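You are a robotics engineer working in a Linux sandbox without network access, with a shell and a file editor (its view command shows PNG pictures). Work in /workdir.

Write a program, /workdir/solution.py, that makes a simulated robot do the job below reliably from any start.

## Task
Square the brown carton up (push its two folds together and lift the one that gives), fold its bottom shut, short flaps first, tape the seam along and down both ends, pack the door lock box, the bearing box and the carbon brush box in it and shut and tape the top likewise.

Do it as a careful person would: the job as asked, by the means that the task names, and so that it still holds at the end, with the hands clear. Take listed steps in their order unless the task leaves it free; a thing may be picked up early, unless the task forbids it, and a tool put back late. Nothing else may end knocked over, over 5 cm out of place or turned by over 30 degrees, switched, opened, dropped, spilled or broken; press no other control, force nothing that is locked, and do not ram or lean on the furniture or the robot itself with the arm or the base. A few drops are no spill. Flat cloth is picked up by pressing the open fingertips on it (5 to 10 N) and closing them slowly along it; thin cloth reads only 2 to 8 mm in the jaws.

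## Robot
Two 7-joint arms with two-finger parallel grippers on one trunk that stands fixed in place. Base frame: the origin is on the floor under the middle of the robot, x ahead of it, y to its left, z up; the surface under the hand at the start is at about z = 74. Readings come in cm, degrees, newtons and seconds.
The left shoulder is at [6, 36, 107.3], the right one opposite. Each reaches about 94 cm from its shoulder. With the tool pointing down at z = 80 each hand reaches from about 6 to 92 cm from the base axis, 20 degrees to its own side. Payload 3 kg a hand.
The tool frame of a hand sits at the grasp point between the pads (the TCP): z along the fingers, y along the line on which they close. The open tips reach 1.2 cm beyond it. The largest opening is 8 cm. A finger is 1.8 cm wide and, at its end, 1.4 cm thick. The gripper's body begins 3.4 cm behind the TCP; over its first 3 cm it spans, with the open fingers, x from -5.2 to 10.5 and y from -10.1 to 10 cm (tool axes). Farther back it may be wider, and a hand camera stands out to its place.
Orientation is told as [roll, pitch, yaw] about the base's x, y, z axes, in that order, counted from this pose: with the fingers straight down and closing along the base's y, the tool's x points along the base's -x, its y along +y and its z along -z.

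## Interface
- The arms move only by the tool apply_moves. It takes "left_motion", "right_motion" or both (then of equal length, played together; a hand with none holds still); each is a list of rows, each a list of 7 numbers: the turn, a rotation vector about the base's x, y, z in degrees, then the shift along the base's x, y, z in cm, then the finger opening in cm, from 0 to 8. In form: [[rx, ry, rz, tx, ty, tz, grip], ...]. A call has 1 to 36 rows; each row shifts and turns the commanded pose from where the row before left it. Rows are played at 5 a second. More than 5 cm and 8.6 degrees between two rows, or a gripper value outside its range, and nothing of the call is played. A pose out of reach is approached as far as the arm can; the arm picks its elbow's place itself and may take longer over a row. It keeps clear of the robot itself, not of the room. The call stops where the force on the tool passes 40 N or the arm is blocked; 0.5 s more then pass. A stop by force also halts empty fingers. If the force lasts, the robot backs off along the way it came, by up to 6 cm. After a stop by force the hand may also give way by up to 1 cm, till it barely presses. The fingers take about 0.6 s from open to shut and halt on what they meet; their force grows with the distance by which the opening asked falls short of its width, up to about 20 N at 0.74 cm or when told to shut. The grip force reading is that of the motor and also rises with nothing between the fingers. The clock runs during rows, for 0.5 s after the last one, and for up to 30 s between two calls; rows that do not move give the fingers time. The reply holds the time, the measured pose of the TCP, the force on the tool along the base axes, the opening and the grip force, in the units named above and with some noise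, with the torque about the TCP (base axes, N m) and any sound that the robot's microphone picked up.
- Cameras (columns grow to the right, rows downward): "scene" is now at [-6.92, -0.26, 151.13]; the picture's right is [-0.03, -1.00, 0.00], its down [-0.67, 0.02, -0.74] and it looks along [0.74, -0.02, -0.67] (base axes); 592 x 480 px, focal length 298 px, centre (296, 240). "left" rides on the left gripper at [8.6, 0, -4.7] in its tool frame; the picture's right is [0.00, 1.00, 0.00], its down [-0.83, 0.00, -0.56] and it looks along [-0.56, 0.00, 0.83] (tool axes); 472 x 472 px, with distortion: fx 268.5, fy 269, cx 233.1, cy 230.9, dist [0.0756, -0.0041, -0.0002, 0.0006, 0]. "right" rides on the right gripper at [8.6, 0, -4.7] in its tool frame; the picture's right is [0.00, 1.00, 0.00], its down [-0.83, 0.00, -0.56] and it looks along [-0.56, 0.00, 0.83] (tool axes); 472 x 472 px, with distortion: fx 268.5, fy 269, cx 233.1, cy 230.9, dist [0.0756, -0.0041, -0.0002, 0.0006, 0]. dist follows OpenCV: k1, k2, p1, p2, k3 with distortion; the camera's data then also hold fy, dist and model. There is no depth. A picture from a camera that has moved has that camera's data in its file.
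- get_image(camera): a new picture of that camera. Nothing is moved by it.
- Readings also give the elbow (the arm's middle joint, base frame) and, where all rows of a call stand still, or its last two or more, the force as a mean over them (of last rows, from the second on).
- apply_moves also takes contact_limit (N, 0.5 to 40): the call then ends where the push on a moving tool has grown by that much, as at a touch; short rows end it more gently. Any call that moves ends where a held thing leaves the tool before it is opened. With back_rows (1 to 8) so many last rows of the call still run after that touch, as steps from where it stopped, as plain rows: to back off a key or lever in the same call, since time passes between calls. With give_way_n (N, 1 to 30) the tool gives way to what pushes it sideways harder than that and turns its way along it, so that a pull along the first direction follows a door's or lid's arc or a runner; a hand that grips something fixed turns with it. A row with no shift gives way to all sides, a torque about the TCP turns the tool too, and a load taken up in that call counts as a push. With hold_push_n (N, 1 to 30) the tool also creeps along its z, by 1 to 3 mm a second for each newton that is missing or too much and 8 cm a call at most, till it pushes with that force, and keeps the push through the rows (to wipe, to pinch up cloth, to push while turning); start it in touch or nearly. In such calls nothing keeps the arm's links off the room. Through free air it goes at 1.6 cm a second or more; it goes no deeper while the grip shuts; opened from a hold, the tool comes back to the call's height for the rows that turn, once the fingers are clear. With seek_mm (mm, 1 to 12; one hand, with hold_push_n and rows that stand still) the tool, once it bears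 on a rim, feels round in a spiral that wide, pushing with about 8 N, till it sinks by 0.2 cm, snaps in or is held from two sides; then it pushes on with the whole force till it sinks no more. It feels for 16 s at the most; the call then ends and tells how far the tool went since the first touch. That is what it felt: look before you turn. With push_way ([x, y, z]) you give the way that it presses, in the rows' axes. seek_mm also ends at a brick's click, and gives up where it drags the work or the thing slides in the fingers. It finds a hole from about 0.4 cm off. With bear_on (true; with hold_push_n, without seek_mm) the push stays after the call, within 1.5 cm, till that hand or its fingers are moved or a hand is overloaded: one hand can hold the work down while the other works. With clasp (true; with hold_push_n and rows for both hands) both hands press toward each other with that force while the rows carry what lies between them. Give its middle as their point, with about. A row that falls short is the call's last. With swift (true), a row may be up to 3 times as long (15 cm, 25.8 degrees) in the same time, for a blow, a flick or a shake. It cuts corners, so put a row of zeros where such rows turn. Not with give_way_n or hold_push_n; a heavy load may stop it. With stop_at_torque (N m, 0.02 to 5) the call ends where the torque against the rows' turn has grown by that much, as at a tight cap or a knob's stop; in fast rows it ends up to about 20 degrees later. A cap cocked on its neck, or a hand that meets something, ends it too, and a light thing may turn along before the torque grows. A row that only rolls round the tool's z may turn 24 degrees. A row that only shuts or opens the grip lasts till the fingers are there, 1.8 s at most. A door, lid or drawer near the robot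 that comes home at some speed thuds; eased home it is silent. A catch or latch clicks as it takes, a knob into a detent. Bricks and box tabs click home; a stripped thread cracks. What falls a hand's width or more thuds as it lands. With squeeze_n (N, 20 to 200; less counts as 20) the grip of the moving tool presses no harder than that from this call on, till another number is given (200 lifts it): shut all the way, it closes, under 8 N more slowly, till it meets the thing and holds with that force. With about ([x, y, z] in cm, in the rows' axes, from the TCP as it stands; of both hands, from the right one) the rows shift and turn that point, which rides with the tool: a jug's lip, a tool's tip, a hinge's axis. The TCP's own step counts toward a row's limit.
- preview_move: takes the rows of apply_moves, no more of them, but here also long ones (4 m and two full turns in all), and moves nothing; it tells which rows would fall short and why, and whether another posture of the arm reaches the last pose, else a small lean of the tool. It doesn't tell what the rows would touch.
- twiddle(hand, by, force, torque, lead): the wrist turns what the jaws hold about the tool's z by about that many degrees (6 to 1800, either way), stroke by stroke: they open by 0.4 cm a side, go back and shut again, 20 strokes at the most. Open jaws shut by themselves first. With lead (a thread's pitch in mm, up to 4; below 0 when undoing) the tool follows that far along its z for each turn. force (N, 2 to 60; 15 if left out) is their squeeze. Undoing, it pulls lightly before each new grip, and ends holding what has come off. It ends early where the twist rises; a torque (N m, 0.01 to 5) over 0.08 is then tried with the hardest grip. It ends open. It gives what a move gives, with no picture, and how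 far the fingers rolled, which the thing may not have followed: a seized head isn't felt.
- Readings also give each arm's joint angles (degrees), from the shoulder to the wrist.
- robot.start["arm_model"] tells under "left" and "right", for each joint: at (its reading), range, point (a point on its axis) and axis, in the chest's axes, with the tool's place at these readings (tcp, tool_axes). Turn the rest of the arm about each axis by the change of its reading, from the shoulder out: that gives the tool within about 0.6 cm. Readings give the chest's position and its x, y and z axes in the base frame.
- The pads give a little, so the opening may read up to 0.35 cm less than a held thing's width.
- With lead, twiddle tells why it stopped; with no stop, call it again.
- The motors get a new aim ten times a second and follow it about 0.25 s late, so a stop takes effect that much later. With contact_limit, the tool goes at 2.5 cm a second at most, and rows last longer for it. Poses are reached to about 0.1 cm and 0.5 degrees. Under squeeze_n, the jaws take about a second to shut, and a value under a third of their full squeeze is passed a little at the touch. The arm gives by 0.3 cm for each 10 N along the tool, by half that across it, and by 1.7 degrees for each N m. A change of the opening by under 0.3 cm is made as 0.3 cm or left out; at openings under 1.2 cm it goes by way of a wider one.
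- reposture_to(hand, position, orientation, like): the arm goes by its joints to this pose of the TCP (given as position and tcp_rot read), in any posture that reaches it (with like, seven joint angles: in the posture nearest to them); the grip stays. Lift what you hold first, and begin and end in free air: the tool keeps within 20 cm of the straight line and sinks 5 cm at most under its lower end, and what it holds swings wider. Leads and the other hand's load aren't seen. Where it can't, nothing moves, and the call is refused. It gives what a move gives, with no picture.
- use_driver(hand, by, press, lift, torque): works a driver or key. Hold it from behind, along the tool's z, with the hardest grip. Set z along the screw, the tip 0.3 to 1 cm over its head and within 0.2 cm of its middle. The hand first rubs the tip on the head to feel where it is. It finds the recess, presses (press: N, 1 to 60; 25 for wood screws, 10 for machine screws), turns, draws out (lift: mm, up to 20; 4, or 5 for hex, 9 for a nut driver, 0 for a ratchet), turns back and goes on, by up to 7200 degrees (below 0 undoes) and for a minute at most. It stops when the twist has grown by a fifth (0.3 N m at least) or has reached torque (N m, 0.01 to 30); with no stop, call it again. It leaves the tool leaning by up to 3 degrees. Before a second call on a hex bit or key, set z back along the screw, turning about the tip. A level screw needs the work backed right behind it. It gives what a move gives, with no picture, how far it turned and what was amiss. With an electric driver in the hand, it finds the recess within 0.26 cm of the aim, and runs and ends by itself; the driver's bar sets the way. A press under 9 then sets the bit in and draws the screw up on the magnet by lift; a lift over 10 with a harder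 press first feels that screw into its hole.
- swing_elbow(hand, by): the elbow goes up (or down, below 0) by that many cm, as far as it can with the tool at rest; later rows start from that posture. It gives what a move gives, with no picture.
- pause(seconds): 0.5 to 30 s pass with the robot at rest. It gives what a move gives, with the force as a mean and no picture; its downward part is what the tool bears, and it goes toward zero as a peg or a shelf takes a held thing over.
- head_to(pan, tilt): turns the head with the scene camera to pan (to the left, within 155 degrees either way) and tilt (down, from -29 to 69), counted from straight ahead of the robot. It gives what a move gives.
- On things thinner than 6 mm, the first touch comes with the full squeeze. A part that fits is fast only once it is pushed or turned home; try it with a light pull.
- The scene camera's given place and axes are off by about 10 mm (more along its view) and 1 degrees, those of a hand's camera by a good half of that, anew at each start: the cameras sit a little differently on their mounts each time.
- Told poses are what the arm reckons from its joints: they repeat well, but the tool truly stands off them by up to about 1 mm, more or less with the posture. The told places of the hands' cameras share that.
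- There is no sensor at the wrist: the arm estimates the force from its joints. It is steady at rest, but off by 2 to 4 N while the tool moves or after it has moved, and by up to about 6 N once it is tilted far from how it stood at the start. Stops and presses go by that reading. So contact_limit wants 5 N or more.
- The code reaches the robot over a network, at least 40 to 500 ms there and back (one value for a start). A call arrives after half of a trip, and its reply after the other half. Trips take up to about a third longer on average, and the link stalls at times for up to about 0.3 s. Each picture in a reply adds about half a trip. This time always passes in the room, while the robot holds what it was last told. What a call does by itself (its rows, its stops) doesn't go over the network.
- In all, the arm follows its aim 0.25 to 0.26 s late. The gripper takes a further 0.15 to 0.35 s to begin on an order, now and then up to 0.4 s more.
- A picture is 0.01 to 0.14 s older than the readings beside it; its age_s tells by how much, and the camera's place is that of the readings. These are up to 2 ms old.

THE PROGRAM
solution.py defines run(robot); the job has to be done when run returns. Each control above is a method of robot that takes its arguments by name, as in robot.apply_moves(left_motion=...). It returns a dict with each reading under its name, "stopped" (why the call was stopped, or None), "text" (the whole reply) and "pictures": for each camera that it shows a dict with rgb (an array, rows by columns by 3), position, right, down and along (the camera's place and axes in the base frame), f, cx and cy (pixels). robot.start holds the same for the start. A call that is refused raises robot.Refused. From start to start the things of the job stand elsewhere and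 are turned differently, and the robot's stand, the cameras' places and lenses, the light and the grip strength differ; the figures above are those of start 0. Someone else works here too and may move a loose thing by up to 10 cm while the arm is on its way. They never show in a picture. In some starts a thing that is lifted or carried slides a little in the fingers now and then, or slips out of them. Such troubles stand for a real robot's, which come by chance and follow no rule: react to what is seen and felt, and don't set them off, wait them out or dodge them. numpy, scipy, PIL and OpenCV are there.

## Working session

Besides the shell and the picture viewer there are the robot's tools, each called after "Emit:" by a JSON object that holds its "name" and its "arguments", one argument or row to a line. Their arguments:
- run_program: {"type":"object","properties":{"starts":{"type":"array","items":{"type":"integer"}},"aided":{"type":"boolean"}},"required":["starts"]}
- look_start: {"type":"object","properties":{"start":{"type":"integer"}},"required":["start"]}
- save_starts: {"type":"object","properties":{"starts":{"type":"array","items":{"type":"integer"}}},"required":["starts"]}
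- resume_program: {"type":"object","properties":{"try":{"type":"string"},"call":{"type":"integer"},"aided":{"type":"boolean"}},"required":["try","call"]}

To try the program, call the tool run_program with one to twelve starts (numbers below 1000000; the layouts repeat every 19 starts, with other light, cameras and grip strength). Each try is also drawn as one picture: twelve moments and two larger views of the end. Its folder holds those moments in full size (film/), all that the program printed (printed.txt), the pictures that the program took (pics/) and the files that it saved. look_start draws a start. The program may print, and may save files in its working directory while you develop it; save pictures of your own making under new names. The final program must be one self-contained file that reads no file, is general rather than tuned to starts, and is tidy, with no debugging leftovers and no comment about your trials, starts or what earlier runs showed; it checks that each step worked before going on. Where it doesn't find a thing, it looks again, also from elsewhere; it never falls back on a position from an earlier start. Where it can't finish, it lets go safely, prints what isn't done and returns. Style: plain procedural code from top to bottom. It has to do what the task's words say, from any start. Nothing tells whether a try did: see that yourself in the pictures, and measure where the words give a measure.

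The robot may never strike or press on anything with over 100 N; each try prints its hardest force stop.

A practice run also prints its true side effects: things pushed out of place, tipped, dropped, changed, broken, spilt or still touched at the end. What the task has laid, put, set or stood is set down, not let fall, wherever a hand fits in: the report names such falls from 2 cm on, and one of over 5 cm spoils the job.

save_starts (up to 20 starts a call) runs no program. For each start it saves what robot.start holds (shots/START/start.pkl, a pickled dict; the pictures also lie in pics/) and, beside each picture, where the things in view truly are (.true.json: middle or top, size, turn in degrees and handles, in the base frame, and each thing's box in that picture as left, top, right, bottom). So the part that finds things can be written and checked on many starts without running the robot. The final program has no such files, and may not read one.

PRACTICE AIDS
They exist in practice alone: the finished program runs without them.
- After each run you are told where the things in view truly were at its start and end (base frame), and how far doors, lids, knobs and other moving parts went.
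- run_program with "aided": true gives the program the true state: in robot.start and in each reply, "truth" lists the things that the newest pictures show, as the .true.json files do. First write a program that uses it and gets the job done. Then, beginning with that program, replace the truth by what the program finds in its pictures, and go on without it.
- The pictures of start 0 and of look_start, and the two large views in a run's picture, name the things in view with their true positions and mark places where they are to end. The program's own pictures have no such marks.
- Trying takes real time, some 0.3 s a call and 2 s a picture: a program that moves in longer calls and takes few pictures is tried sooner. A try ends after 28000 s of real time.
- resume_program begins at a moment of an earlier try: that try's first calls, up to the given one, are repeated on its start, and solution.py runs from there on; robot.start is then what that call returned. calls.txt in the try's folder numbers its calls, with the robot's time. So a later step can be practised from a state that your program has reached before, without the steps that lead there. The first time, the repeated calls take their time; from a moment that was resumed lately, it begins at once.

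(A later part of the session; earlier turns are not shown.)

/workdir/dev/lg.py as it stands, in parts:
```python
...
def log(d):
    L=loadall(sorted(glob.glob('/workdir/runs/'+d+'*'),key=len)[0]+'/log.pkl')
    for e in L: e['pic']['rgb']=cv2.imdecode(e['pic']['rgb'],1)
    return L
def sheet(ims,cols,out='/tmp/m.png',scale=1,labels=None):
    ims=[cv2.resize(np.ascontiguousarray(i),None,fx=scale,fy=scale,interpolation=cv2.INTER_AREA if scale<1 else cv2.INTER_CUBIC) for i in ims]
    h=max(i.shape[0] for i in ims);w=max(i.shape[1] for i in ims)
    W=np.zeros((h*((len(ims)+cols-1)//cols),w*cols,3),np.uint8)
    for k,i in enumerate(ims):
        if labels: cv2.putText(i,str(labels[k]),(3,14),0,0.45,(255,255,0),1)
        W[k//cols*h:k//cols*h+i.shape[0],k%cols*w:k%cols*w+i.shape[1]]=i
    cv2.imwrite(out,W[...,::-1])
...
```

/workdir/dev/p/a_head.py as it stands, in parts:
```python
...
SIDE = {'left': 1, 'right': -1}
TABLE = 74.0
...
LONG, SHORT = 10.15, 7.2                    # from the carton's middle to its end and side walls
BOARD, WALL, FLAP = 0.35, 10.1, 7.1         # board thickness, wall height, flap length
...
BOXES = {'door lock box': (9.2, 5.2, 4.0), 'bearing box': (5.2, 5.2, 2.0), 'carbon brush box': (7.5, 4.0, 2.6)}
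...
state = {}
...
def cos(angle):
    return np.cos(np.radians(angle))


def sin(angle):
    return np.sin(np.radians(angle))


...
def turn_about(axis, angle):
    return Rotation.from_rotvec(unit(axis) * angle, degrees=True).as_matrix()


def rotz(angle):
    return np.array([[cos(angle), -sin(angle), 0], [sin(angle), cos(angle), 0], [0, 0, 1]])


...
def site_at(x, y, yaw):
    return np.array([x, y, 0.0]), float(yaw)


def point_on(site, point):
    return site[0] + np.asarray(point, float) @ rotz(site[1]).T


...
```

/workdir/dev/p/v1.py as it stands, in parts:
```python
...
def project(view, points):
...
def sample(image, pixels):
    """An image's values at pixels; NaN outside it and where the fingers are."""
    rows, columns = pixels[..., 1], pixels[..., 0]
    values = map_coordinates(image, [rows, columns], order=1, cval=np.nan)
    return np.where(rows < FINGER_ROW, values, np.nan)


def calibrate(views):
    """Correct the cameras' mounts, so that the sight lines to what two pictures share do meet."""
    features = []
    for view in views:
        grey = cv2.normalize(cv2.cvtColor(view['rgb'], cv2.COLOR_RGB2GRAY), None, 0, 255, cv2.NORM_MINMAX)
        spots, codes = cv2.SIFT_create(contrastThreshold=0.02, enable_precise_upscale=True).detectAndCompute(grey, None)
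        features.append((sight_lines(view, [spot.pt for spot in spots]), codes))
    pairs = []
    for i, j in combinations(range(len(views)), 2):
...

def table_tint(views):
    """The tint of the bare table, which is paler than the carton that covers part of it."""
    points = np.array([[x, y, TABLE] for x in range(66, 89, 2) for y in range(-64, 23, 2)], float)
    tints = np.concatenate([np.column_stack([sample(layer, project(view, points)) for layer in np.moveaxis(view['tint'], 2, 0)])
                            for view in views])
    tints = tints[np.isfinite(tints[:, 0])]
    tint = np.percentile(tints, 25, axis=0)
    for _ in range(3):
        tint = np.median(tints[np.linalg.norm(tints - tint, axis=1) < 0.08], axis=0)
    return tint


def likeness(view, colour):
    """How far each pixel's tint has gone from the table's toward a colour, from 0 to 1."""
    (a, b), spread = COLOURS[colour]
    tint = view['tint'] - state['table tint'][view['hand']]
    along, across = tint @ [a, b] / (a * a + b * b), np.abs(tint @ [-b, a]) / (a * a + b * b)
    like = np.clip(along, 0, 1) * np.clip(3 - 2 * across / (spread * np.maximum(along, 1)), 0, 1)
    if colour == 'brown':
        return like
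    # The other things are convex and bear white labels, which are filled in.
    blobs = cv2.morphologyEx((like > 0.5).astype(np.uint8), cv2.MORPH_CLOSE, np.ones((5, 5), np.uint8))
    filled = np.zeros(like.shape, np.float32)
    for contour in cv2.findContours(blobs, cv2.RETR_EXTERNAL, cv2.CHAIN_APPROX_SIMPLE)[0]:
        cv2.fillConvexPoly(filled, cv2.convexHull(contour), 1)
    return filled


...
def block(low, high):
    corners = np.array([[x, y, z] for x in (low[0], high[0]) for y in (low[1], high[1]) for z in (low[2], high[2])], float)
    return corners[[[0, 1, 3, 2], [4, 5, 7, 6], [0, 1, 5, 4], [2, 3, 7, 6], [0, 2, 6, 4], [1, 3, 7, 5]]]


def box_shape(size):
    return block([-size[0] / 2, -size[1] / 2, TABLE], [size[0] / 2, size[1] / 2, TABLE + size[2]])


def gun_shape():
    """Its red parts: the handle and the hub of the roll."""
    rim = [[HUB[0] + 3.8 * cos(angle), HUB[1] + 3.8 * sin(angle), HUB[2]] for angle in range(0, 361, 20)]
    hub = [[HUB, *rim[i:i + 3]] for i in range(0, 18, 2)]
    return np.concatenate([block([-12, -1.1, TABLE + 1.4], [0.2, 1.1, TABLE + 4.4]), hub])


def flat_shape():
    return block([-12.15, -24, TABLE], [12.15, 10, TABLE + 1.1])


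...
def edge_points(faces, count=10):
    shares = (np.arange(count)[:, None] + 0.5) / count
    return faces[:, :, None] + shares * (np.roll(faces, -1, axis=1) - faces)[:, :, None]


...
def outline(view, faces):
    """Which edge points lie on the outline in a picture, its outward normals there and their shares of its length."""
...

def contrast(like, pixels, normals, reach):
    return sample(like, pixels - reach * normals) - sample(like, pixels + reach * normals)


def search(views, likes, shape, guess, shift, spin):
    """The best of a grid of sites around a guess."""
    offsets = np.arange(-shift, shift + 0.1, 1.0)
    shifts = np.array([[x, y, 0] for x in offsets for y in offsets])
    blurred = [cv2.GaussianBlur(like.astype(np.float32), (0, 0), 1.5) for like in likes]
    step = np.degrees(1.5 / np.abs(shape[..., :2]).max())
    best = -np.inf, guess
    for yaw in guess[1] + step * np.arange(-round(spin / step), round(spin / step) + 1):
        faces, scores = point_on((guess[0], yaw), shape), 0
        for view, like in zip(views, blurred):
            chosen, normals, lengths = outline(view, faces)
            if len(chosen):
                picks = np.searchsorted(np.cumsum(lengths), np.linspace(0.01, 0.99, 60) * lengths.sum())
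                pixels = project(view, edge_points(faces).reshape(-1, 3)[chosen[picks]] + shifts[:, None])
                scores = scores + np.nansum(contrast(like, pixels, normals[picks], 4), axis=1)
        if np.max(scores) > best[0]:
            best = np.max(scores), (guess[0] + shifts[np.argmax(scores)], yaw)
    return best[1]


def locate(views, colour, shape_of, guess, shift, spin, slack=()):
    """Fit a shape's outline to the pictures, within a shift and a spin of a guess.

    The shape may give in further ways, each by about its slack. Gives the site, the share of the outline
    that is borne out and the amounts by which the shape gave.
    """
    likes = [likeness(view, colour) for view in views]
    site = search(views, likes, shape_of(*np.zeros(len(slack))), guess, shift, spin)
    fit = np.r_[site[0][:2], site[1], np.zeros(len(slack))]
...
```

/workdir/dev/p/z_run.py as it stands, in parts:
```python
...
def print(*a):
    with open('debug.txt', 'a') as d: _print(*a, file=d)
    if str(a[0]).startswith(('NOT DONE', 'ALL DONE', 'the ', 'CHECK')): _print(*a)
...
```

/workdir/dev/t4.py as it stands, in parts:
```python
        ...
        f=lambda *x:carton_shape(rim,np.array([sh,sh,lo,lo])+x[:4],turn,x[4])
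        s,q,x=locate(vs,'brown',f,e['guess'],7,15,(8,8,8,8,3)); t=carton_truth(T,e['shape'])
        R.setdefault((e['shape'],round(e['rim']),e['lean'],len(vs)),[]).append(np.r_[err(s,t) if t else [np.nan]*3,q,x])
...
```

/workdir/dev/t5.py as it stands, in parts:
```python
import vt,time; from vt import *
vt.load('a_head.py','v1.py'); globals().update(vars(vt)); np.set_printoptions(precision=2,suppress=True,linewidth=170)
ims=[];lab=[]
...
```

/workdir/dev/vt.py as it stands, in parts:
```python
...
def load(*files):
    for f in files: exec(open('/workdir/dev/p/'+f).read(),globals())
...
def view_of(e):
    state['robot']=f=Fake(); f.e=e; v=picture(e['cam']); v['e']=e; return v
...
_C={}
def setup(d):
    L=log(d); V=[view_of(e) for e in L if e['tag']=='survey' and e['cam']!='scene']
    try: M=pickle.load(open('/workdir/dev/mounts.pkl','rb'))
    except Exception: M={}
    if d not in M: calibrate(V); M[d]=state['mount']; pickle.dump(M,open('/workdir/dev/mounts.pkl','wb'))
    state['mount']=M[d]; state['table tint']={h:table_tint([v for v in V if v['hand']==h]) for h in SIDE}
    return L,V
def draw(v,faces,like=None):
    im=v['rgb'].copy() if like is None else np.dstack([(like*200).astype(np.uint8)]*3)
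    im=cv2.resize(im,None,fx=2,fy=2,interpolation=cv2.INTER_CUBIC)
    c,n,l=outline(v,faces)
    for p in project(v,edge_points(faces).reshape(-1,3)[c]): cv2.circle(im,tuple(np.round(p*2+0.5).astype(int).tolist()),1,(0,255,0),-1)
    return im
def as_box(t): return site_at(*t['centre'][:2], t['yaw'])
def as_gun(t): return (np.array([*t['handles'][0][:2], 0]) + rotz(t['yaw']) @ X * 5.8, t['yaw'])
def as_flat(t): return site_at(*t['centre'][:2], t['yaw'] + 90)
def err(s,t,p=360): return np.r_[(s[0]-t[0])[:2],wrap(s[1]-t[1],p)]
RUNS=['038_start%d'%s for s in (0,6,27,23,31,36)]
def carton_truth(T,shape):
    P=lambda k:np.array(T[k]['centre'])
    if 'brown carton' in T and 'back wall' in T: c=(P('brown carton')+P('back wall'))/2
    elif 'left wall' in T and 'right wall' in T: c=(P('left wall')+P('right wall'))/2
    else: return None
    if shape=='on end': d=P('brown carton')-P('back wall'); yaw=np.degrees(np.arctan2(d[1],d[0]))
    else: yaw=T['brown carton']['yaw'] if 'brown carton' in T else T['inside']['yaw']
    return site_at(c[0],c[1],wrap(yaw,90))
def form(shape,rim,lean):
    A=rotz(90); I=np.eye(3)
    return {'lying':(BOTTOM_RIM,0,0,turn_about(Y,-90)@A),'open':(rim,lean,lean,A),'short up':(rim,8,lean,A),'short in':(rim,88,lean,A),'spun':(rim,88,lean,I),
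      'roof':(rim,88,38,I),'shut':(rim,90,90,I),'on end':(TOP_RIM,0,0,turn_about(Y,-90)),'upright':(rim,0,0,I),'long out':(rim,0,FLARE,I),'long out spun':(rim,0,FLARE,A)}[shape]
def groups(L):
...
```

View /tmp/m.png

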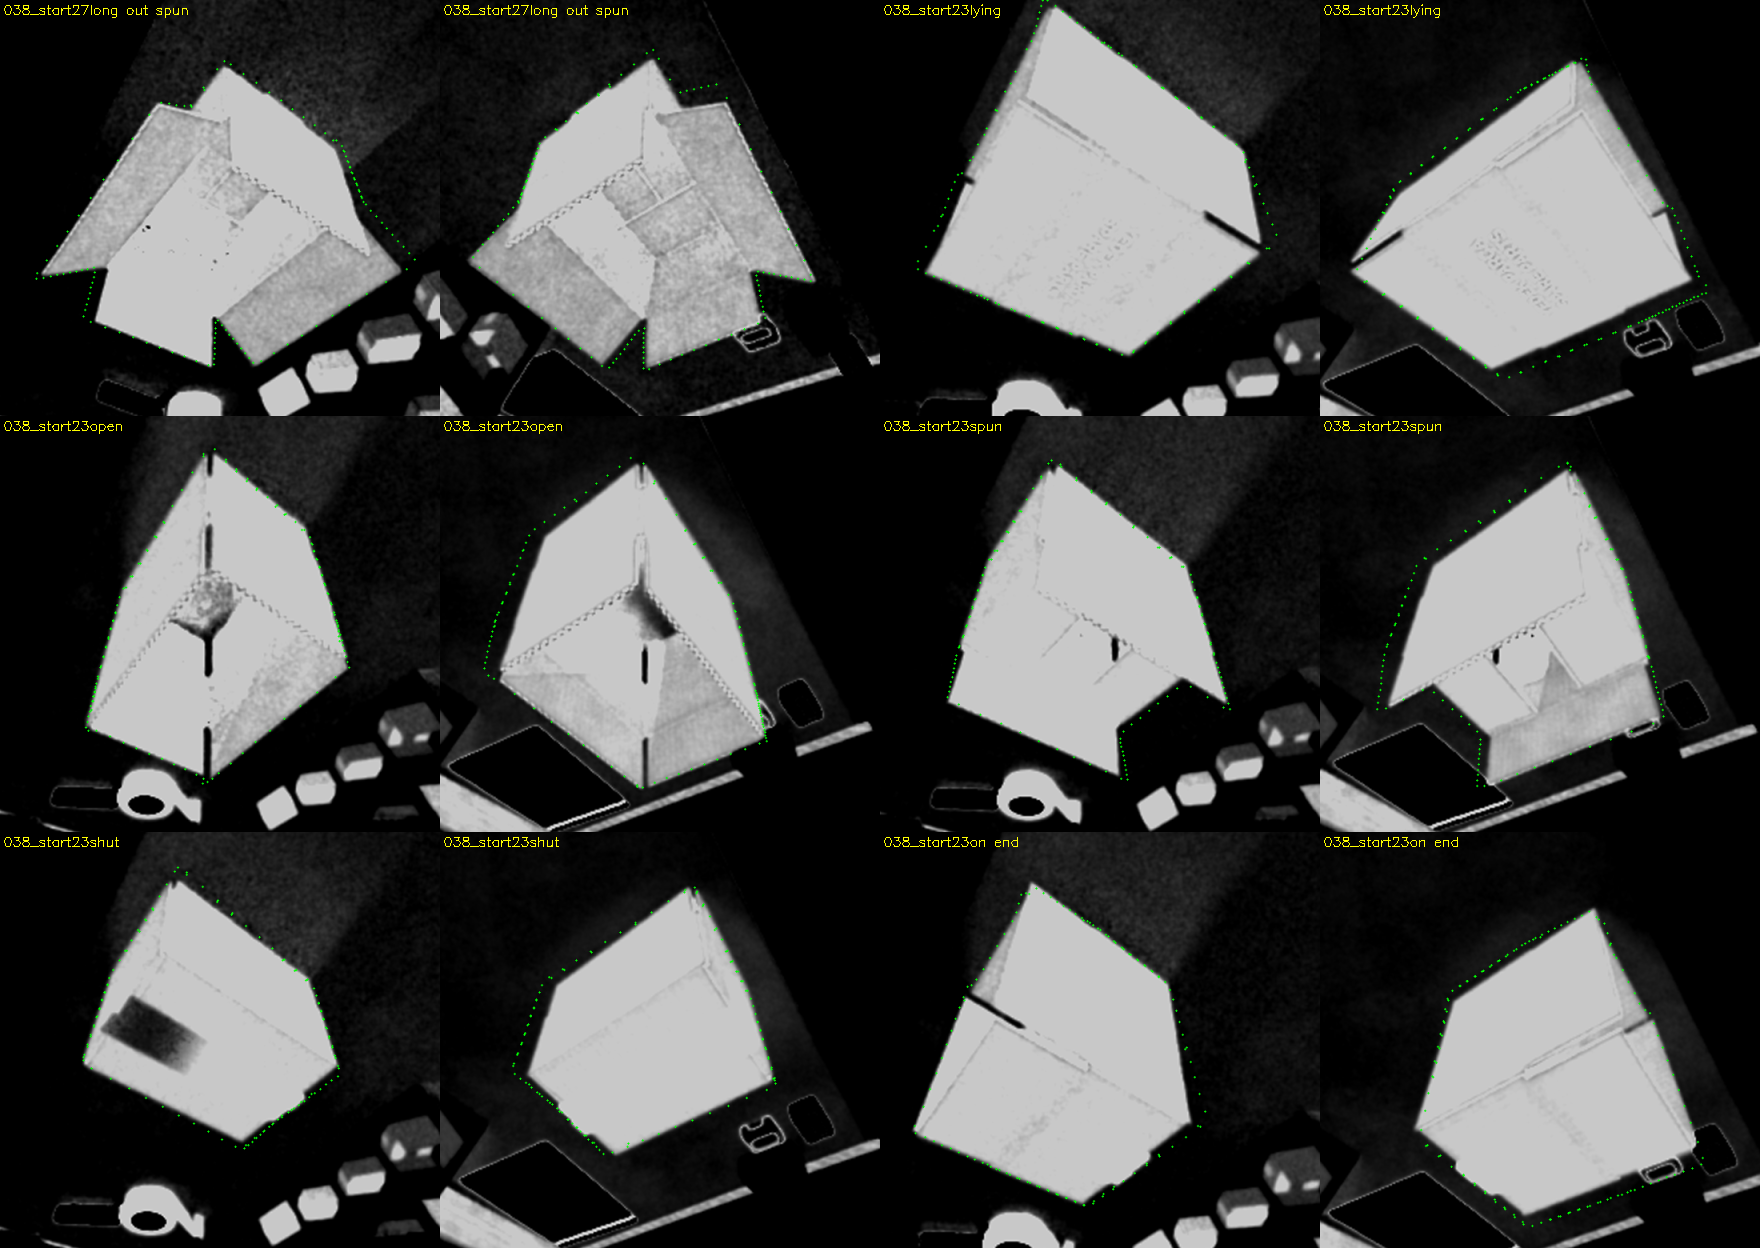

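```bash
cd /workdir/dev; cat > t6.py <<'E'
import vt,time; from vt import *
vt.load('a_head.py','v1.py'); globals().update(vars(vt)); np.set_printoptions(precision=2,suppress=True,linewidth=170)
def cshape(rim,leans,turn,skew,P):
    out,cut,fl,fcut=P
    faces = [[[a * LONG, b * SHORT, TABLE] for a, b in ((1, 1), (1, -1), (-1, -1), (-1, 1))]]
    walls = [(side, LONG, SHORT, rim - BOARD) for side in (X, -X)] + [(side, SHORT, LONG, rim) for side in (Y, -Y)]
    for (side, half, breadth, hinge), lean in zip(walls, leans):
        u=np.cross(Z, side); foot, along = side * (half + out) + Z * TABLE, u * (breadth + cut); a2=u*(breadth+fcut)
        knee = foot + Z * (hinge - TABLE)
        tip = side * half + Z * hinge + turn_about(along, -lean) @ (Z * fl + side * out)
        faces += [[foot - along, foot + along, knee + along, knee - along],[knee - a2, knee + a2, tip + a2, tip - a2]]
    faces = (np.array(faces) - Z * (rim - WALL / 2)) @ turn.T
    leaning = int(turn[2, 2] < 0.5)
    faces[..., leaning] += faces[..., leaning + 1] * sin(skew)
    return faces + Z * (TABLE - faces[..., 2].min())
def marks(view,like,faces,reach):
    chosen, normals, lengths = outline(view, faces)
    pixels = project(view, edge_points(faces).reshape(-1, 3)[chosen])
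    profiles = sample(like, pixels[:, None] + np.arange(-reach, reach + 1)[:, None] * normals[:, None])
    drops = profiles[:, 0] - profiles[:, -1]
    good = np.isfinite(profiles).all(axis=1) & (drops > 0.4)
    offsets = (profiles[good] - profiles[good, -1:]).sum(axis=1) / drops[good] - reach - 0.5
    return view, chosen[good], normals[good], pixels[good] + offsets[:, None] * normals[good], np.sqrt(lengths[good] / 10) * drops[good]
TM={}
for d in RUNS:
    L,V=setup(d); m0=np.r_[state['mount']['left'],state['mount']['right']]
    obs=[]
    for g in groups(L):
        T={}
        for e in g: T.update(e['truth'])
        e=g[0]; t=carton_truth(T,e['shape'])
        if t is None or e['shape'] not in ('spun','shut','upright','long out') or e['shape']=='spun' and e['rim']<90 and not e['lean']: continue
        rim,sh,lo,turn=form(e['shape'],e['rim'],e['lean']); k=2.7 if rim>90 else -2.7
        for x in g:
            if x['cam']!='scene': v=view_of(x); obs.append((v,likeness(v,'brown'),lambda P,t=t,a=(rim,[sh,sh,lo,lo],turn,k):point_on(t,cshape(*a,P[:4]))))
    T={}
    for e in L:
        if e['tag']=='survey': T.update(e['truth'])
    for v in V:
        obs.append((v,likeness(v,'brown'),lambda P,t=as_flat(T['brown carton']):point_on(t,block([-P[4],-P[5],74],[P[4],P[6],74+P[7]]))))
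        for n in BOXES: obs.append((v,likeness(v,n),lambda P,t=as_box(T[n]),n=n:point_on(t,box_shape(np.array(BOXES[n])+P[8]))))
    p=np.r_[m0,0.1,0.1,7.1,0,12.15,24,10,1.1,0]
    for reach in (6,4,4):
        state['mount']=dict(zip(SIDE,p[:12].reshape(2,6)))
        MK=[(marks(v,l,f(p[12:]),reach),f) for v,l,f in obs]
        def res(p):
            state['mount']=dict(zip(SIDE,p[:12].reshape(2,6)))
            return np.concatenate([w*((project(v,edge_points(f(p[12:])).reshape(-1,3)[c])-px)*n).sum(1) for (v,c,n,px,w),f in MK])
        r=least_squares(res,p,loss='soft_l1',f_scale=0.7,max_nfev=8); p=r.x
    print(d,'sift-true',(m0-p[:12]).reshape(2,6).tolist() and np.round(m0-p[:12],2),'\n      P',p[12:],'rms %.2f'%np.median(np.abs(r.fun))); TM[d]=p[:12]
pickle.dump(TM,open('true_mounts.pkl','wb'))
E
time python3 t6.py
```

```text
038_start0 sift-true [ 0.02  0.18 -0.2   0.08  0.18  0.08 -0.19  0.24 -0.44  0.08  0.33  0.07] 
      P [ 0.06 -0.03  7.04 -0.33 12.02 23.72  9.76  0.89 -0.01] rms 0.29
038_start6 sift-true [ 0.02 -0.12 -0.37 -0.09  0.2   0.04  0.21 -0.29 -0.42 -0.19 -0.35 -0.06] 
      P [ 0.02 -0.1   6.97 -0.44 12.04 23.78  9.85  0.77 -0.08] rms 0.25
038_start27 sift-true [ 0.49  0.28  0.52  0.24 -0.52 -0.23 -0.07  0.82  0.43  0.8   0.12  0.11] 
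      P [ 0.08 -0.03  7.1  -0.35 12.04 23.69  9.79  0.88  0.  ] rms 0.27
038_start23 sift-true [ 0.43 -0.4   1.08 -0.19 -0.56  0.18  0.14  0.16  0.95  0.24 -0.03  0.1 ] 
      P [ 0.05 -0.02  7.   -0.38 12.2  23.88  9.81  0.69 -0.02] rms 0.26
038_start31 sift-true [-0.04 -0.36  0.22 -0.25  0.1  -0.36 -0.42  0.75  0.46  0.57  0.71 -0.34] 
      P [ 0.04 -0.04  7.   -0.33 12.12 23.75  9.75  0.75 -0.  ] rms 0.26
038_start36 sift-true [ 0.17  0.14  0.32  0.03 -0.3  -0.   -0.02  0.58  0.09  0.65 -0.    0.15] 
      P [ 0.04 -0.06  7.03 -0.4  12.1  23.83  9.72  0.77 -0.04] rms 0.26
real	0m16.914s
user	0m25.028s
sys	0m0.219s
```

```bash
cd /workdir/dev; cp p/v1.py p/v1_sift.py; python3 - <<'E'
s=open('p/v1.py').read()
a=s.index("def calibrate"); b=s.index("def table_tint"); s=s[:a]+s[b:]
a=s.index("def locate")
s=s[:a]+'''def fit_outlines(views, colours, faces_at, start, slack):
    """Adjust numbers, each by about its slack, until the things that they place match their outlines in the pictures.

    Gives the numbers and the share of the outlines that is borne out.
    """
    likes = [(thing, view, likeness(view, colour)) for thing, colour in enumerate(colours) for view in views]
    fit = start = np.array(start, float)
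    for reach in (9, 7, 5, 4, 3):
        things, marks, borne, whole = faces_at(fit), [], 0, 1e-6
        for thing, view, like in likes:
            chosen, normals, lengths = outline(view, things[thing])
            pixels = project(view, edge_points(things[thing]).reshape(-1, 3)[chosen])
            profiles = sample(like, pixels[:, None] + np.arange(-reach, reach + 1)[:, None] * normals[:, None])
            drops = profiles[:, 0] - profiles[:, -1]
            good = np.isfinite(profiles).all(axis=1) & (drops > 0.4)
            offsets = (profiles[good] - profiles[good, -1:]).sum(axis=1) / drops[good] - reach - 0.5
            marks.append((thing, view, chosen[good], normals[good], pixels[good] + offsets[:, None] * normals[good],
                          np.sqrt(lengths[good] / 10) * drops[good]))
            borne += lengths[good][np.abs(offsets) < 2].sum()
            whole += np.where(np.isfinite(drops), lengths, 0.5 * lengths).sum()

        def misses(trial):
            points = [edge_points(faces).reshape(-1, 3) for faces in faces_at(trial)]
            return np.concatenate([weights * ((project(view, points[thing][chosen]) - pixels) * normals).sum(axis=1)
                                   for thing, view, chosen, normals, pixels, weights in marks] + [(trial - start) / slack])

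        fit = least_squares(misses, fit, loss='soft_l1', f_scale=reach / 6, x_scale='jac', max_nfev=10).x
    return fit, borne / whole


def locate(views, colour, shape_of, guess, shift, spin, slack=()):
    """Find a thing within a shift and a spin of a guess. Its shape may give in further ways, each by about its slack.

    Gives its site and the share of its outline that is borne out.
    """
    site = search(views, colour, shape_of(*np.zeros(len(slack))), guess, shift, spin)
    fit, share = fit_outlines(views, [colour], lambda fit: [point_on(site_at(*fit[:3]), shape_of(*fit[3:]))],
                              [*site[0][:2], site[1], *np.zeros(len(slack))], [3, 3, 20, *slack])
    return site_at(*fit[:3]), share, fit[3:]


def calibrate(views, things):
    """Correct the cameras' mounts, so that all pictures agree on where things of known shape lie."""
    def faces_at(fit):
        state['mount'] = dict(zip(SIDE, fit[:12].reshape(2, 6)))
        return [point_on(site_at(*place), shape) for place, (_, shape, _) in zip(fit[12:].reshape(-1, 3), things)]

    places = [[*site[0][:2], site[1]] for _, _, site in things]
    fit, _ = fit_outlines(views, [thing[0] for thing in things], faces_at, np.r_[np.zeros(12), np.ravel(places)],
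                          [0.4] * 12 + [3, 3, 20] * len(things))
    faces_at(fit)
    return fit[12:].reshape(-1,3)
'''
s=s.replace("def search(views, likes, shape,","def search(views, colour, shape,").replace("cv2.GaussianBlur(like.astype(np.float32), (0, 0), 1.5) for like in likes","cv2.GaussianBlur(likeness(view, colour).astype(np.float32), (0, 0), 1.5) for view in views")
s=s.replace("block([-12.15, -24, TABLE], [12.15, 10, TABLE + 1.1])","block([-12.1, -23.8, TABLE], [12.1, 9.8, TABLE + 0.8])")
a=s.index("        foot, along = side"); b=s.index("    faces = (np.array(faces)")
s=s[:a]+'''        foot, knee, along = side * half + Z * TABLE, side * half + Z * hinge, np.cross(Z, side)
        tip, wide, narrow = knee + turn_about(along, -lean) @ Z * FLAP, along * breadth, along * (breadth - BOARD)
        faces += [[foot - wide, foot + wide, knee + wide, knee - wide], [knee - narrow, knee + narrow, tip + narrow, tip - narrow]]
'''+s[b:]
open('p/v1.py','w').write(s)
s=open('vt.py').read()
a=s.index("def setup"); b=s.index("def draw")
s=s[:a]+'''def first(V):
    left=[v for v in V if v['hand']=='left']; right=[v for v in V if v['hand']=='right']
    th=[('brown',flat_shape(),locate(V[4:],'brown',flat_shape,site_at(72,-15,0),17,48)[0]),('gun',gun_shape(),locate(right,'gun',gun_shape,site_at(76,-55,10),19,55)[0])]
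    return th+[(n,box_shape(BOXES[n]),locate(left,n,lambda:box_shape(BOXES[n]),site_at(73,14,0),26,90)[0]) for n in BOXES]
def setup(d,redo=False):
    L=log(d); V=[view_of(e) for e in L if e['tag']=='survey' and e['cam']!='scene']
    state['mount']={h:np.zeros(6) for h in SIDE}; state['table tint']={h:table_tint([v for v in V if v['hand']==h]) for h in SIDE}
    try: M=pickle.load(open('/workdir/dev/mounts.pkl','rb'))
    except Exception: M={}
    if d not in M or redo: state['places']=calibrate(V,first(V)); M[d]=state['mount']; pickle.dump(M,open('/workdir/dev/mounts.pkl','wb'))
    state['mount']=M[d]
    return L,V
'''+s[b:]
open('vt.py','w').write(s)
E
cat > t7.py <<'E'
import vt,time; from vt import *
vt.load('a_head.py','v1.py'); globals().update(vars(vt)); np.set_printoptions(precision=2,suppress=True,linewidth=170)
TM=pickle.load(open('true_mounts.pkl','rb'))
# gun model from truth
def gs(P):
    rim = [[P[0] + P[3] * cos(a), P[1] + P[3] * sin(a), P[2]] for a in range(0, 361, 20)]
    return np.concatenate([block([P[4], -P[5], P[7]], [P[6], P[5], P[8]]), [[P[:3], *rim[i:i + 3]] for i in range(0, 18, 2)]])
for d in RUNS:
    t=time.time(); L,V=setup(d,True); T={}
    for e in L:
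        if e['tag']=='survey': T.update(e['truth'])
    print(d,np.r_[state['mount']['left'],state['mount']['right']]-TM[d],'%.0fs'%(time.time()-t))
    tr=[as_flat(T['brown carton']),as_gun(T['red tape gun'])]+[as_box(T[n]) for n in BOXES]
    print('    ',*[err(site_at(*p),t,90) for p,t in zip(state['places'],tr)])
    if 'gun' in sys.argv:
      state['mount']=dict(zip(SIDE,TM[d].reshape(2,6)))
      print('    gun',*fit_outlines([v for v in V if v['hand']=='right'],['gun'],lambda P:[point_on(tr[1],gs(P))],[7.2,2.8,79.3,3.8,-12,1.1,0.2,75.4,78.4],2))
E
python3 t7.py gun
```

```text
038_start0 [ 0.16  0.14 -0.09  0.17 -0.03  0.04  0.43  0.26 -0.37  0.16 -0.47 -0.15] 6s
     [0.12 0.   0.19] [ 0.15 -0.12 -0.45] [-0.02  0.15 -0.2 ] [0.09 0.17 0.07] [ 0.18  0.19 -0.2 ]
    gun [  7.11   2.64  79.19   3.65 -11.61   1.06   1.02  75.06  78.11] 0.9084596340217872
038_start6 [ 0.08  0.17 -0.42  0.12 -0.12  0.27  0.25  0.2  -0.41  0.06 -0.35 -0.34] 6s
     [-0.07 -0.08  0.39] [0.68 0.01 0.25] [-0.1  -0.02 -0.42] [-0.07 -0.11 -0.44] [ 0.08  0.11 -0.51]
    gun [  7.05   2.77  79.2    3.53 -11.11   1.1    1.34  74.88  77.98] 0.8915363662136856
038_start27 [ 0.16  0.02 -0.01 -0.02 -0.14  0.16  0.18  0.12 -0.19 -0.05 -0.24 -0.16] 6s
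     [0.03 0.1  0.52] [ 0.56 -0.19 -0.76] [0.13 0.15 0.17] [0.17 0.06 0.03] [ 0.14  0.12 -0.21]
    gun [  7.28   2.57  79.31   3.6  -11.39   1.01   1.15  74.94  78.21] 0.9506130925970049
038_start23 [ 0.11  0.18 -0.15  0.23 -0.09  0.1   0.48 -0.03 -0.52 -0.04 -0.39 -0.14] 6s
     [-0.19  0.03  0.64] [-0.07  0.07 -1.05] [ 0.1   0.07 -0.22] [-0.07  0.06 -0.32] [0.08 0.13 0.37]
    gun [  7.08   2.66  79.23   3.61 -11.84   0.94   1.06  74.69  78.19] 0.8538764553421008
038_start31 [ 0.1   0.1   0.04  0.05 -0.16  0.2  -0.02  0.37 -0.1   0.01  0.13 -0.7 ] 6s
     [-0.03 -0.    0.12] [ 0.55  0.14 -0.03] [ 0.1  -0.06 -0.32] [ 0.17 -0.    0.15] [ 0.19 -0.01 -0.76]
    gun [  7.26   2.74  78.99   3.66 -11.55   1.04   1.25  74.71  77.72] 0.8014907921246373
038_start36 [ 0.01  0.07 -0.18  0.08 -0.11  0.03 -0.25 -0.29 -0.07 -0.37  0.17 -0.19] 6s
     [-0.01 -0.15  0.03] [ 0.32  0.15 -0.06] [-0.05 -0.06  0.28] [-0.12 -0.05 -0.33] [-0.05 -0.06 -0.28]
    gun [  7.12   2.69  79.37   3.6  -11.56   0.99   1.08  75.08  78.38] 0.9044989682793408
```

```bash
cd /workdir/dev; sed -i 's/^HUB=.*/HUB=(7.15,2.7,79.2)/' vt.py; sed -i 's/3\.8 \* cos(angle), HUB\[1\] + 3\.8/3.6 * cos(angle), HUB[1] + 3.6/; s/block(\[-12, -1.1, TABLE + 1.4\], \[0.2, 1.1, TABLE + 4.4\])/block([-11.5, -1.05, TABLE + 0.9], [1.1, 1.05, TABLE + 4.1])/' p/v1.py; python3 t7.py; sed -i "s/s,q,x=locate(vs,'brown',f,e\['guess'\],7,15,(8,8,8,8,3))/s,q,x=locate(vs,'brown',f,e['guess'],7,15,(6,6,6,6,3))/" t4.py; python3 t4.py
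```

```text
038_start0 [ 0.14  0.14  0.03  0.18  0.01  0.12  0.13  0.01 -0.05  0.02 -0.03  0.16] 6s
     [0.09 0.13 0.06] [-0.15  0.09 -0.5 ] [ 0.02  0.21 -0.1 ] [0.1  0.22 0.09] [ 0.18  0.19 -0.39]
038_start6 [ 0.09  0.17 -0.36  0.13 -0.12  0.29  0.08  0.1  -0.3   0.13 -0.15 -0.03] 6s
     [-0.09 -0.04  0.29] [ 0.2  -0.04  0.28] [-0.09 -0.   -0.42] [-0.06 -0.09 -0.51] [ 0.09  0.1  -0.52]
038_start27 [ 0.2   0.01 -0.03 -0.03 -0.21  0.29 -0.14 -0.01  0.08  0.07  0.13  0.21] 5s
     [-0.02  0.13  0.36] [ 0.06 -0.11 -0.57] [0.15 0.19 0.01] [ 0.2   0.04 -0.1 ] [ 0.15  0.12 -0.39]
038_start23 [ 0.08  0.18 -0.13  0.23 -0.02  0.    0.03 -0.06  0.06  0.04  0.2   0.1 ] 5s
     [-0.13  0.05  0.73] [-0.22  0.18 -0.31] [ 0.08  0.09 -0.1 ] [-0.04  0.05 -0.06] [0.07 0.11 0.46]
038_start31 [ 0.1   0.1   0.05  0.06 -0.16  0.19 -0.2   0.2   0.24  0.12  0.43 -0.22] 5s
     [-0.02 -0.01  0.12] [0.12 0.21 0.04] [ 0.1  -0.06 -0.32] [ 0.18 -0.01  0.17] [ 0.19 -0.01 -0.75]
038_start36 [ 0.03  0.08 -0.18  0.09 -0.15  0.12 -0.18 -0.27  0.09 -0.14  0.18  0.18] 5s
     [-0.09 -0.17 -0.1 ] [-0.08 -0.05  0.21] [-0.03 -0.06  0.19] [-0.12 -0.04 -0.39] [-0.04 -0.09 -0.29]
('lying', 0, 0, 2)           mean [ 0.03  0.01 -0.06  0.97] [-1 -1  1  2 -8] sd [0.07 0.07 0.16] minq 0.97
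('open', 91, 0, 2)           mean [-0.02  0.1  -0.66  0.91] [ 1 -1 -1  0 -1] sd [0.08 0.1  0.66] minq 0.89
('short in', 91, 0, 2)       mean [-0.02  0.04 -1.26  0.95] [ 0  0  0  0 -1] sd [0.08 0.1  0.35] minq 0.94
('spun', 91, 0, 2)           mean [-0.04  0.1  -0.37  0.96] [ 0  0  1 -1  2] sd [0.08 0.1  0.21] minq 0.94
('roof', 91, 0, 2)           mean [-0.07  0.09 -0.    0.98] [0 0 4 3 2] sd [0.08 0.09 0.29] minq 0.97
('shut', 91, 0, 1)           mean [-0.09  0.04 -0.02  0.7 ] [ 0  0 -1 -2  3] sd [0.13 0.14 0.27] minq 0.69
('shut', 91, 0, 2)           mean [-0.06  0.03 -0.08  0.98] [  0   0 -11  -9   2] sd [0.06 0.07 0.3 ] minq 0.97
('on end', 0, 0, 2)          mean [0.01 0.03 0.3  0.89] [-1  3  0  0 -3] sd [0.1 0.1 0.3] minq 0.86
('upright', 84, 0, 2)        mean [-0.09  0.08 -0.22  0.95] [-1  0  2  0 -3] sd [0.06 0.09 0.16] minq 0.94
('long out', 84, 0, 2)       mean [-0.12  0.03 -0.22  0.96] [-1  0 -1 -1 -3] sd [0.07 0.1  0.2 ] minq 0.94
('long out spun', 84, 0, 2)  mean [-0.03  0.06  2.4   0.94] [ 1 -1  0  1  2] sd [0.1  0.08 0.2 ] minq 0.89
('open', 84, -50.0, 2)       mean [-0.04  0.01  1.97  0.96] [-2 -1  0  2  2] sd [0.08 0.07 0.23] minq 0.94
('short up', 84, -50.0, 2)   mean [-0.06  0.08  2.25  0.96] [ 1  0 -1  1  3] sd [0.07 0.08 0.32] minq 0.95
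('short in', 84, -50.0, 2)   mean [-0.07  0.04  2.    0.97] [0 0 0 1 3] sd [0.07 0.09 0.1 ] minq 0.95
('spun', 84, -50.0, 2)       mean [-0.04  0.01 -0.28  0.92] [ 0  0  0  2 -3] sd [0.08 0.11 0.23] minq 0.90
('spun', 84, 0, 2)           mean [-0.06  0.1  -0.08  0.98] [ 0  0  8  6 -3] sd [0.07 0.07 0.2 ] minq 0.95
('roof', 84, 0, 2)           mean [-0.1   0.08 -0.11  0.96] [ 0  0  0 -3 -3] sd [0.07 0.08 0.16] minq 0.94
('shut', 84, 0, 1)           mean [-0.07  0.01 -0.03  0.71] [ 0  0 -1 -1 -2] sd [0.1  0.13 0.21] minq 0.70
('shut', 84, 0, 2)           mean [-0.07  0.13 -0.3   0.98] [  0   0  -9 -11  -2] sd [0.02 0.   0.02] minq 0.98
```

```bash
cd /workdir/dev; python3 - <<'E'
s=open('p/v1.py').read()
a=s.index("def contrast"); b=s.index("def fit_outlines")
s=s[:a]+'''def search(views, colour, shape, guess, shift, spin):
    """The site on a grid around a guess at which a shape's outline has the colour inside it and not outside."""
    offsets = np.arange(-shift, shift + 0.1)
    shifts = np.array([[x, y, 0] for x in offsets for y in offsets])
    reaches = [0.7 * view['f'] / np.linalg.norm(guess[0] + Z * TABLE - view['position']) for view in views]
    likes = [cv2.GaussianBlur(likeness(view, colour), (0, 0), reach / 3) for view, reach in zip(views, reaches)]
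    step = np.degrees(1 / np.abs(shape[..., :2]).max())
    best = 0, guess
    for yaw in guess[1] + step * np.arange(-round(spin / step), round(spin / step) + 1):
        faces, scores = point_on((guess[0], yaw), shape), np.zeros(len(shifts))
        for view, like, reach in zip(views, likes, reaches):
            chosen, normals, lengths = outline(view, faces)
            if len(chosen):
                picks = np.searchsorted(np.cumsum(lengths), np.linspace(0.01, 0.99, 60) * lengths.sum())
                pixels = project(view, edge_points(faces).reshape(-1, 3)[chosen[picks]] + shifts[:, None])
                outward = reach * normals[picks]
                scores += np.nansum(sample(like, pixels - outward) - sample(like, pixels + outward), axis=1)
        if scores.max() > best[0]:
            best = scores.max(), (guess[0] + shifts[scores.argmax()], yaw)
    return best[1]


'''+s[b:]
s=s.replace("np.clip(3 - 2 * across / (spread * np.maximum(along, 1)), 0, 1)\n","np.clip(3 - 2 * across / (spread * np.maximum(along, 1)), 0, 1)\n    like = like.astype(np.float32)\n")
s+='''

def table_edges(views):
    """The table's front and left edges."""
    xs, ys = np.arange(44, 90, 0.25), np.arange(-50, 64, 0.25)
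    points = np.stack(np.broadcast_arrays(xs[:, None], ys, TABLE), -1)
    bare = np.array([sample(np.linalg.norm(view['tint'] - state['table tint'][view['hand']], axis=2), project(view, points))
                     for view in views])
    hits, looks = (bare < 0.08).sum(axis=0), np.isfinite(bare).sum(axis=0) + 1e-6
    front = np.argmax(hits[:, ys < 20].sum(axis=1) > 0.35 * looks[:, ys < 20].sum(axis=1))
    return xs[front], ys[hits[front:].sum(axis=0) > 0.45 * looks[front:].sum(axis=0)].max()
'''
open('p/v1.py','w').write(s)
E
cat > t8.py <<'E'
import vt,time; from vt import *
vt.load('a_head.py','v1.py'); globals().update(vars(vt)); np.set_printoptions(precision=2,suppress=True,linewidth=170)
E=list(pickle.load(open('edges.pkl','rb')).values()); R={}; ims=[];lab=[]
rng=np.random.default_rng(0)
def off(t,r,a): return (t[0]+np.r_[rng.uniform(-r,r,2),0],t[1]+rng.uniform(-a,a))
for d in RUNS:
    L,V=setup(d); print(d,table_edges(V),E[int(d[9:])%19])
    for e in L:
        T=e['truth']; tag=e['tag']
        if tag in('box','box near') and e['cam']!='scene' and e['name'] in T:
            n=e['name']; t=as_box(T[n]); v=view_of(e); far=tag=='box'
            s,q,_=locate([v],n,lambda:box_shape(BOXES[n]),off(t,8,90) if far else off(t,0.2,1),13*far,90*far); r=np.r_[err(s,t,90),q]
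            if not far: r=np.r_[r,locate([v],n,lambda:box_shape(BOXES[n]),(t[0]+rotz(rng.uniform(0,360))@X*1.5,t[1]),0,0)[1]]
        elif tag in('gun','gun near') and 'red tape gun' in T:
            t=as_gun(T['red tape gun']); v=view_of(e); far=tag=='gun'
            s,q,_=locate([v],'gun',gun_shape,off(t,8,30) if far else off(t,0.2,1),13*far,45*far); r=np.r_[err(s,t),q]; n=''
            if not far: r=np.r_[r,locate([v],'gun',gun_shape,(t[0]+rotz(rng.uniform(0,360))@X*1.5,t[1]),0,0)[1]]
        elif tag in('flat','flat near') and 'brown carton' in T and e['cam']!='scene':
            t=as_flat(T['brown carton']); v=view_of(e); far=tag=='flat'
            s,q,_=locate([v],'brown',flat_shape,off(t,8,20) if far else off(t,0.2,1),13*far,30*far); r=np.r_[err(s,t),q]; n=e['cam']
            if not far: r=np.r_[r,locate([v],'brown',flat_shape,(t[0]+rotz(rng.uniform(0,360))@X*2,t[1]),0,0)[1]]
        else:
            if tag=='packed' and d in RUNS[2:4]: ims.append(e['pic']['rgb']);lab.append(tag)
            continue
        if d==RUNS[0] and 'near' in tag and (tag,n) not in R: ims.append(e['pic']['rgb']);lab.append(tag)
        R.setdefault((tag,n),[]).append(r)
for k,v in R.items():
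    v=np.array(v); print('%-34s'%(k,),len(v),'mean',v.mean(0),'maxabs',np.abs(v).max(0),'minq %.2f'%v[:,3].min())
sheet(ims,6,scale=0.62,labels=lab)
E
python3 t8.py
```

```text
038_start0 (np.float64(56.5), np.float64(33.0)) (56.5, 29.0)
038_start6 (np.float64(61.5), np.float64(43.0)) (62.5, 38.8)
038_start27 (np.float64(51.75), np.float64(48.0)) (52.6, 45.3)
038_start23 (np.float64(51.5), np.float64(43.0)) (53.2, 38.8)
038_start31 (np.float64(51.75), np.float64(52.75)) (52.6, 49.1)
038_start36 (np.float64(56.5), np.float64(42.75)) (55.9, 38.9)
('box', 'carbon brush box')        11 mean [ 0.05  0.06 -0.25  0.99] maxabs [0.21 0.29 0.57 1.  ] minq 0.94
('box near', 'carbon brush box')   10 mean [ 0.05  0.07 -0.34  0.99  0.24] maxabs [0.2  0.27 0.72 1.   1.  ] minq 0.94
('box', 'bearing box')             14 mean [ 0.05  0.1  -0.41  0.98] maxabs [0.22 0.32 1.35 1.  ] minq 0.92
('box near', 'bearing box')        12 mean [ 0.04  0.05 -0.23  0.98  0.45] maxabs [0.22 0.28 0.9  1.   1.  ] minq 0.95
('box', 'door lock box')           21 mean [ 0.05  0.08 -0.44  0.99] maxabs [0.19 0.22 0.9  1.  ] minq 0.89
('box near', 'door lock box')      16 mean [ 0.1   0.06 -0.31  0.91  0.2 ] maxabs [0.41 0.2  0.82 1.   1.  ] minq 0.67
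('flat', 'right')                  11 mean [-0.12 -0.04 -0.13  0.97] maxabs [0.31 0.31 0.61 1.  ] minq 0.91
('flat near', 'right')             7 mean [ 0.06 -0.03  0.52  0.    0.  ] maxabs [0.2  0.2  0.99 0.   0.  ] minq 0.00
('flat near', 'left')              6 mean [-0.03 -0.15 -0.43  0.38  0.2 ] maxabs [0.46 0.35 1.07 0.39 0.36] minq 0.38
('gun', '')                        13 mean [-0.08  0.13 -0.01  0.91] maxabs [0.31 0.4  0.5  0.97] minq 0.78
('gun near', '')                   11 mean [-0.32  0.03 -0.14  0.84  0.49] maxabs [0.67 0.47 0.4  0.91 0.89] minq 0.73
```

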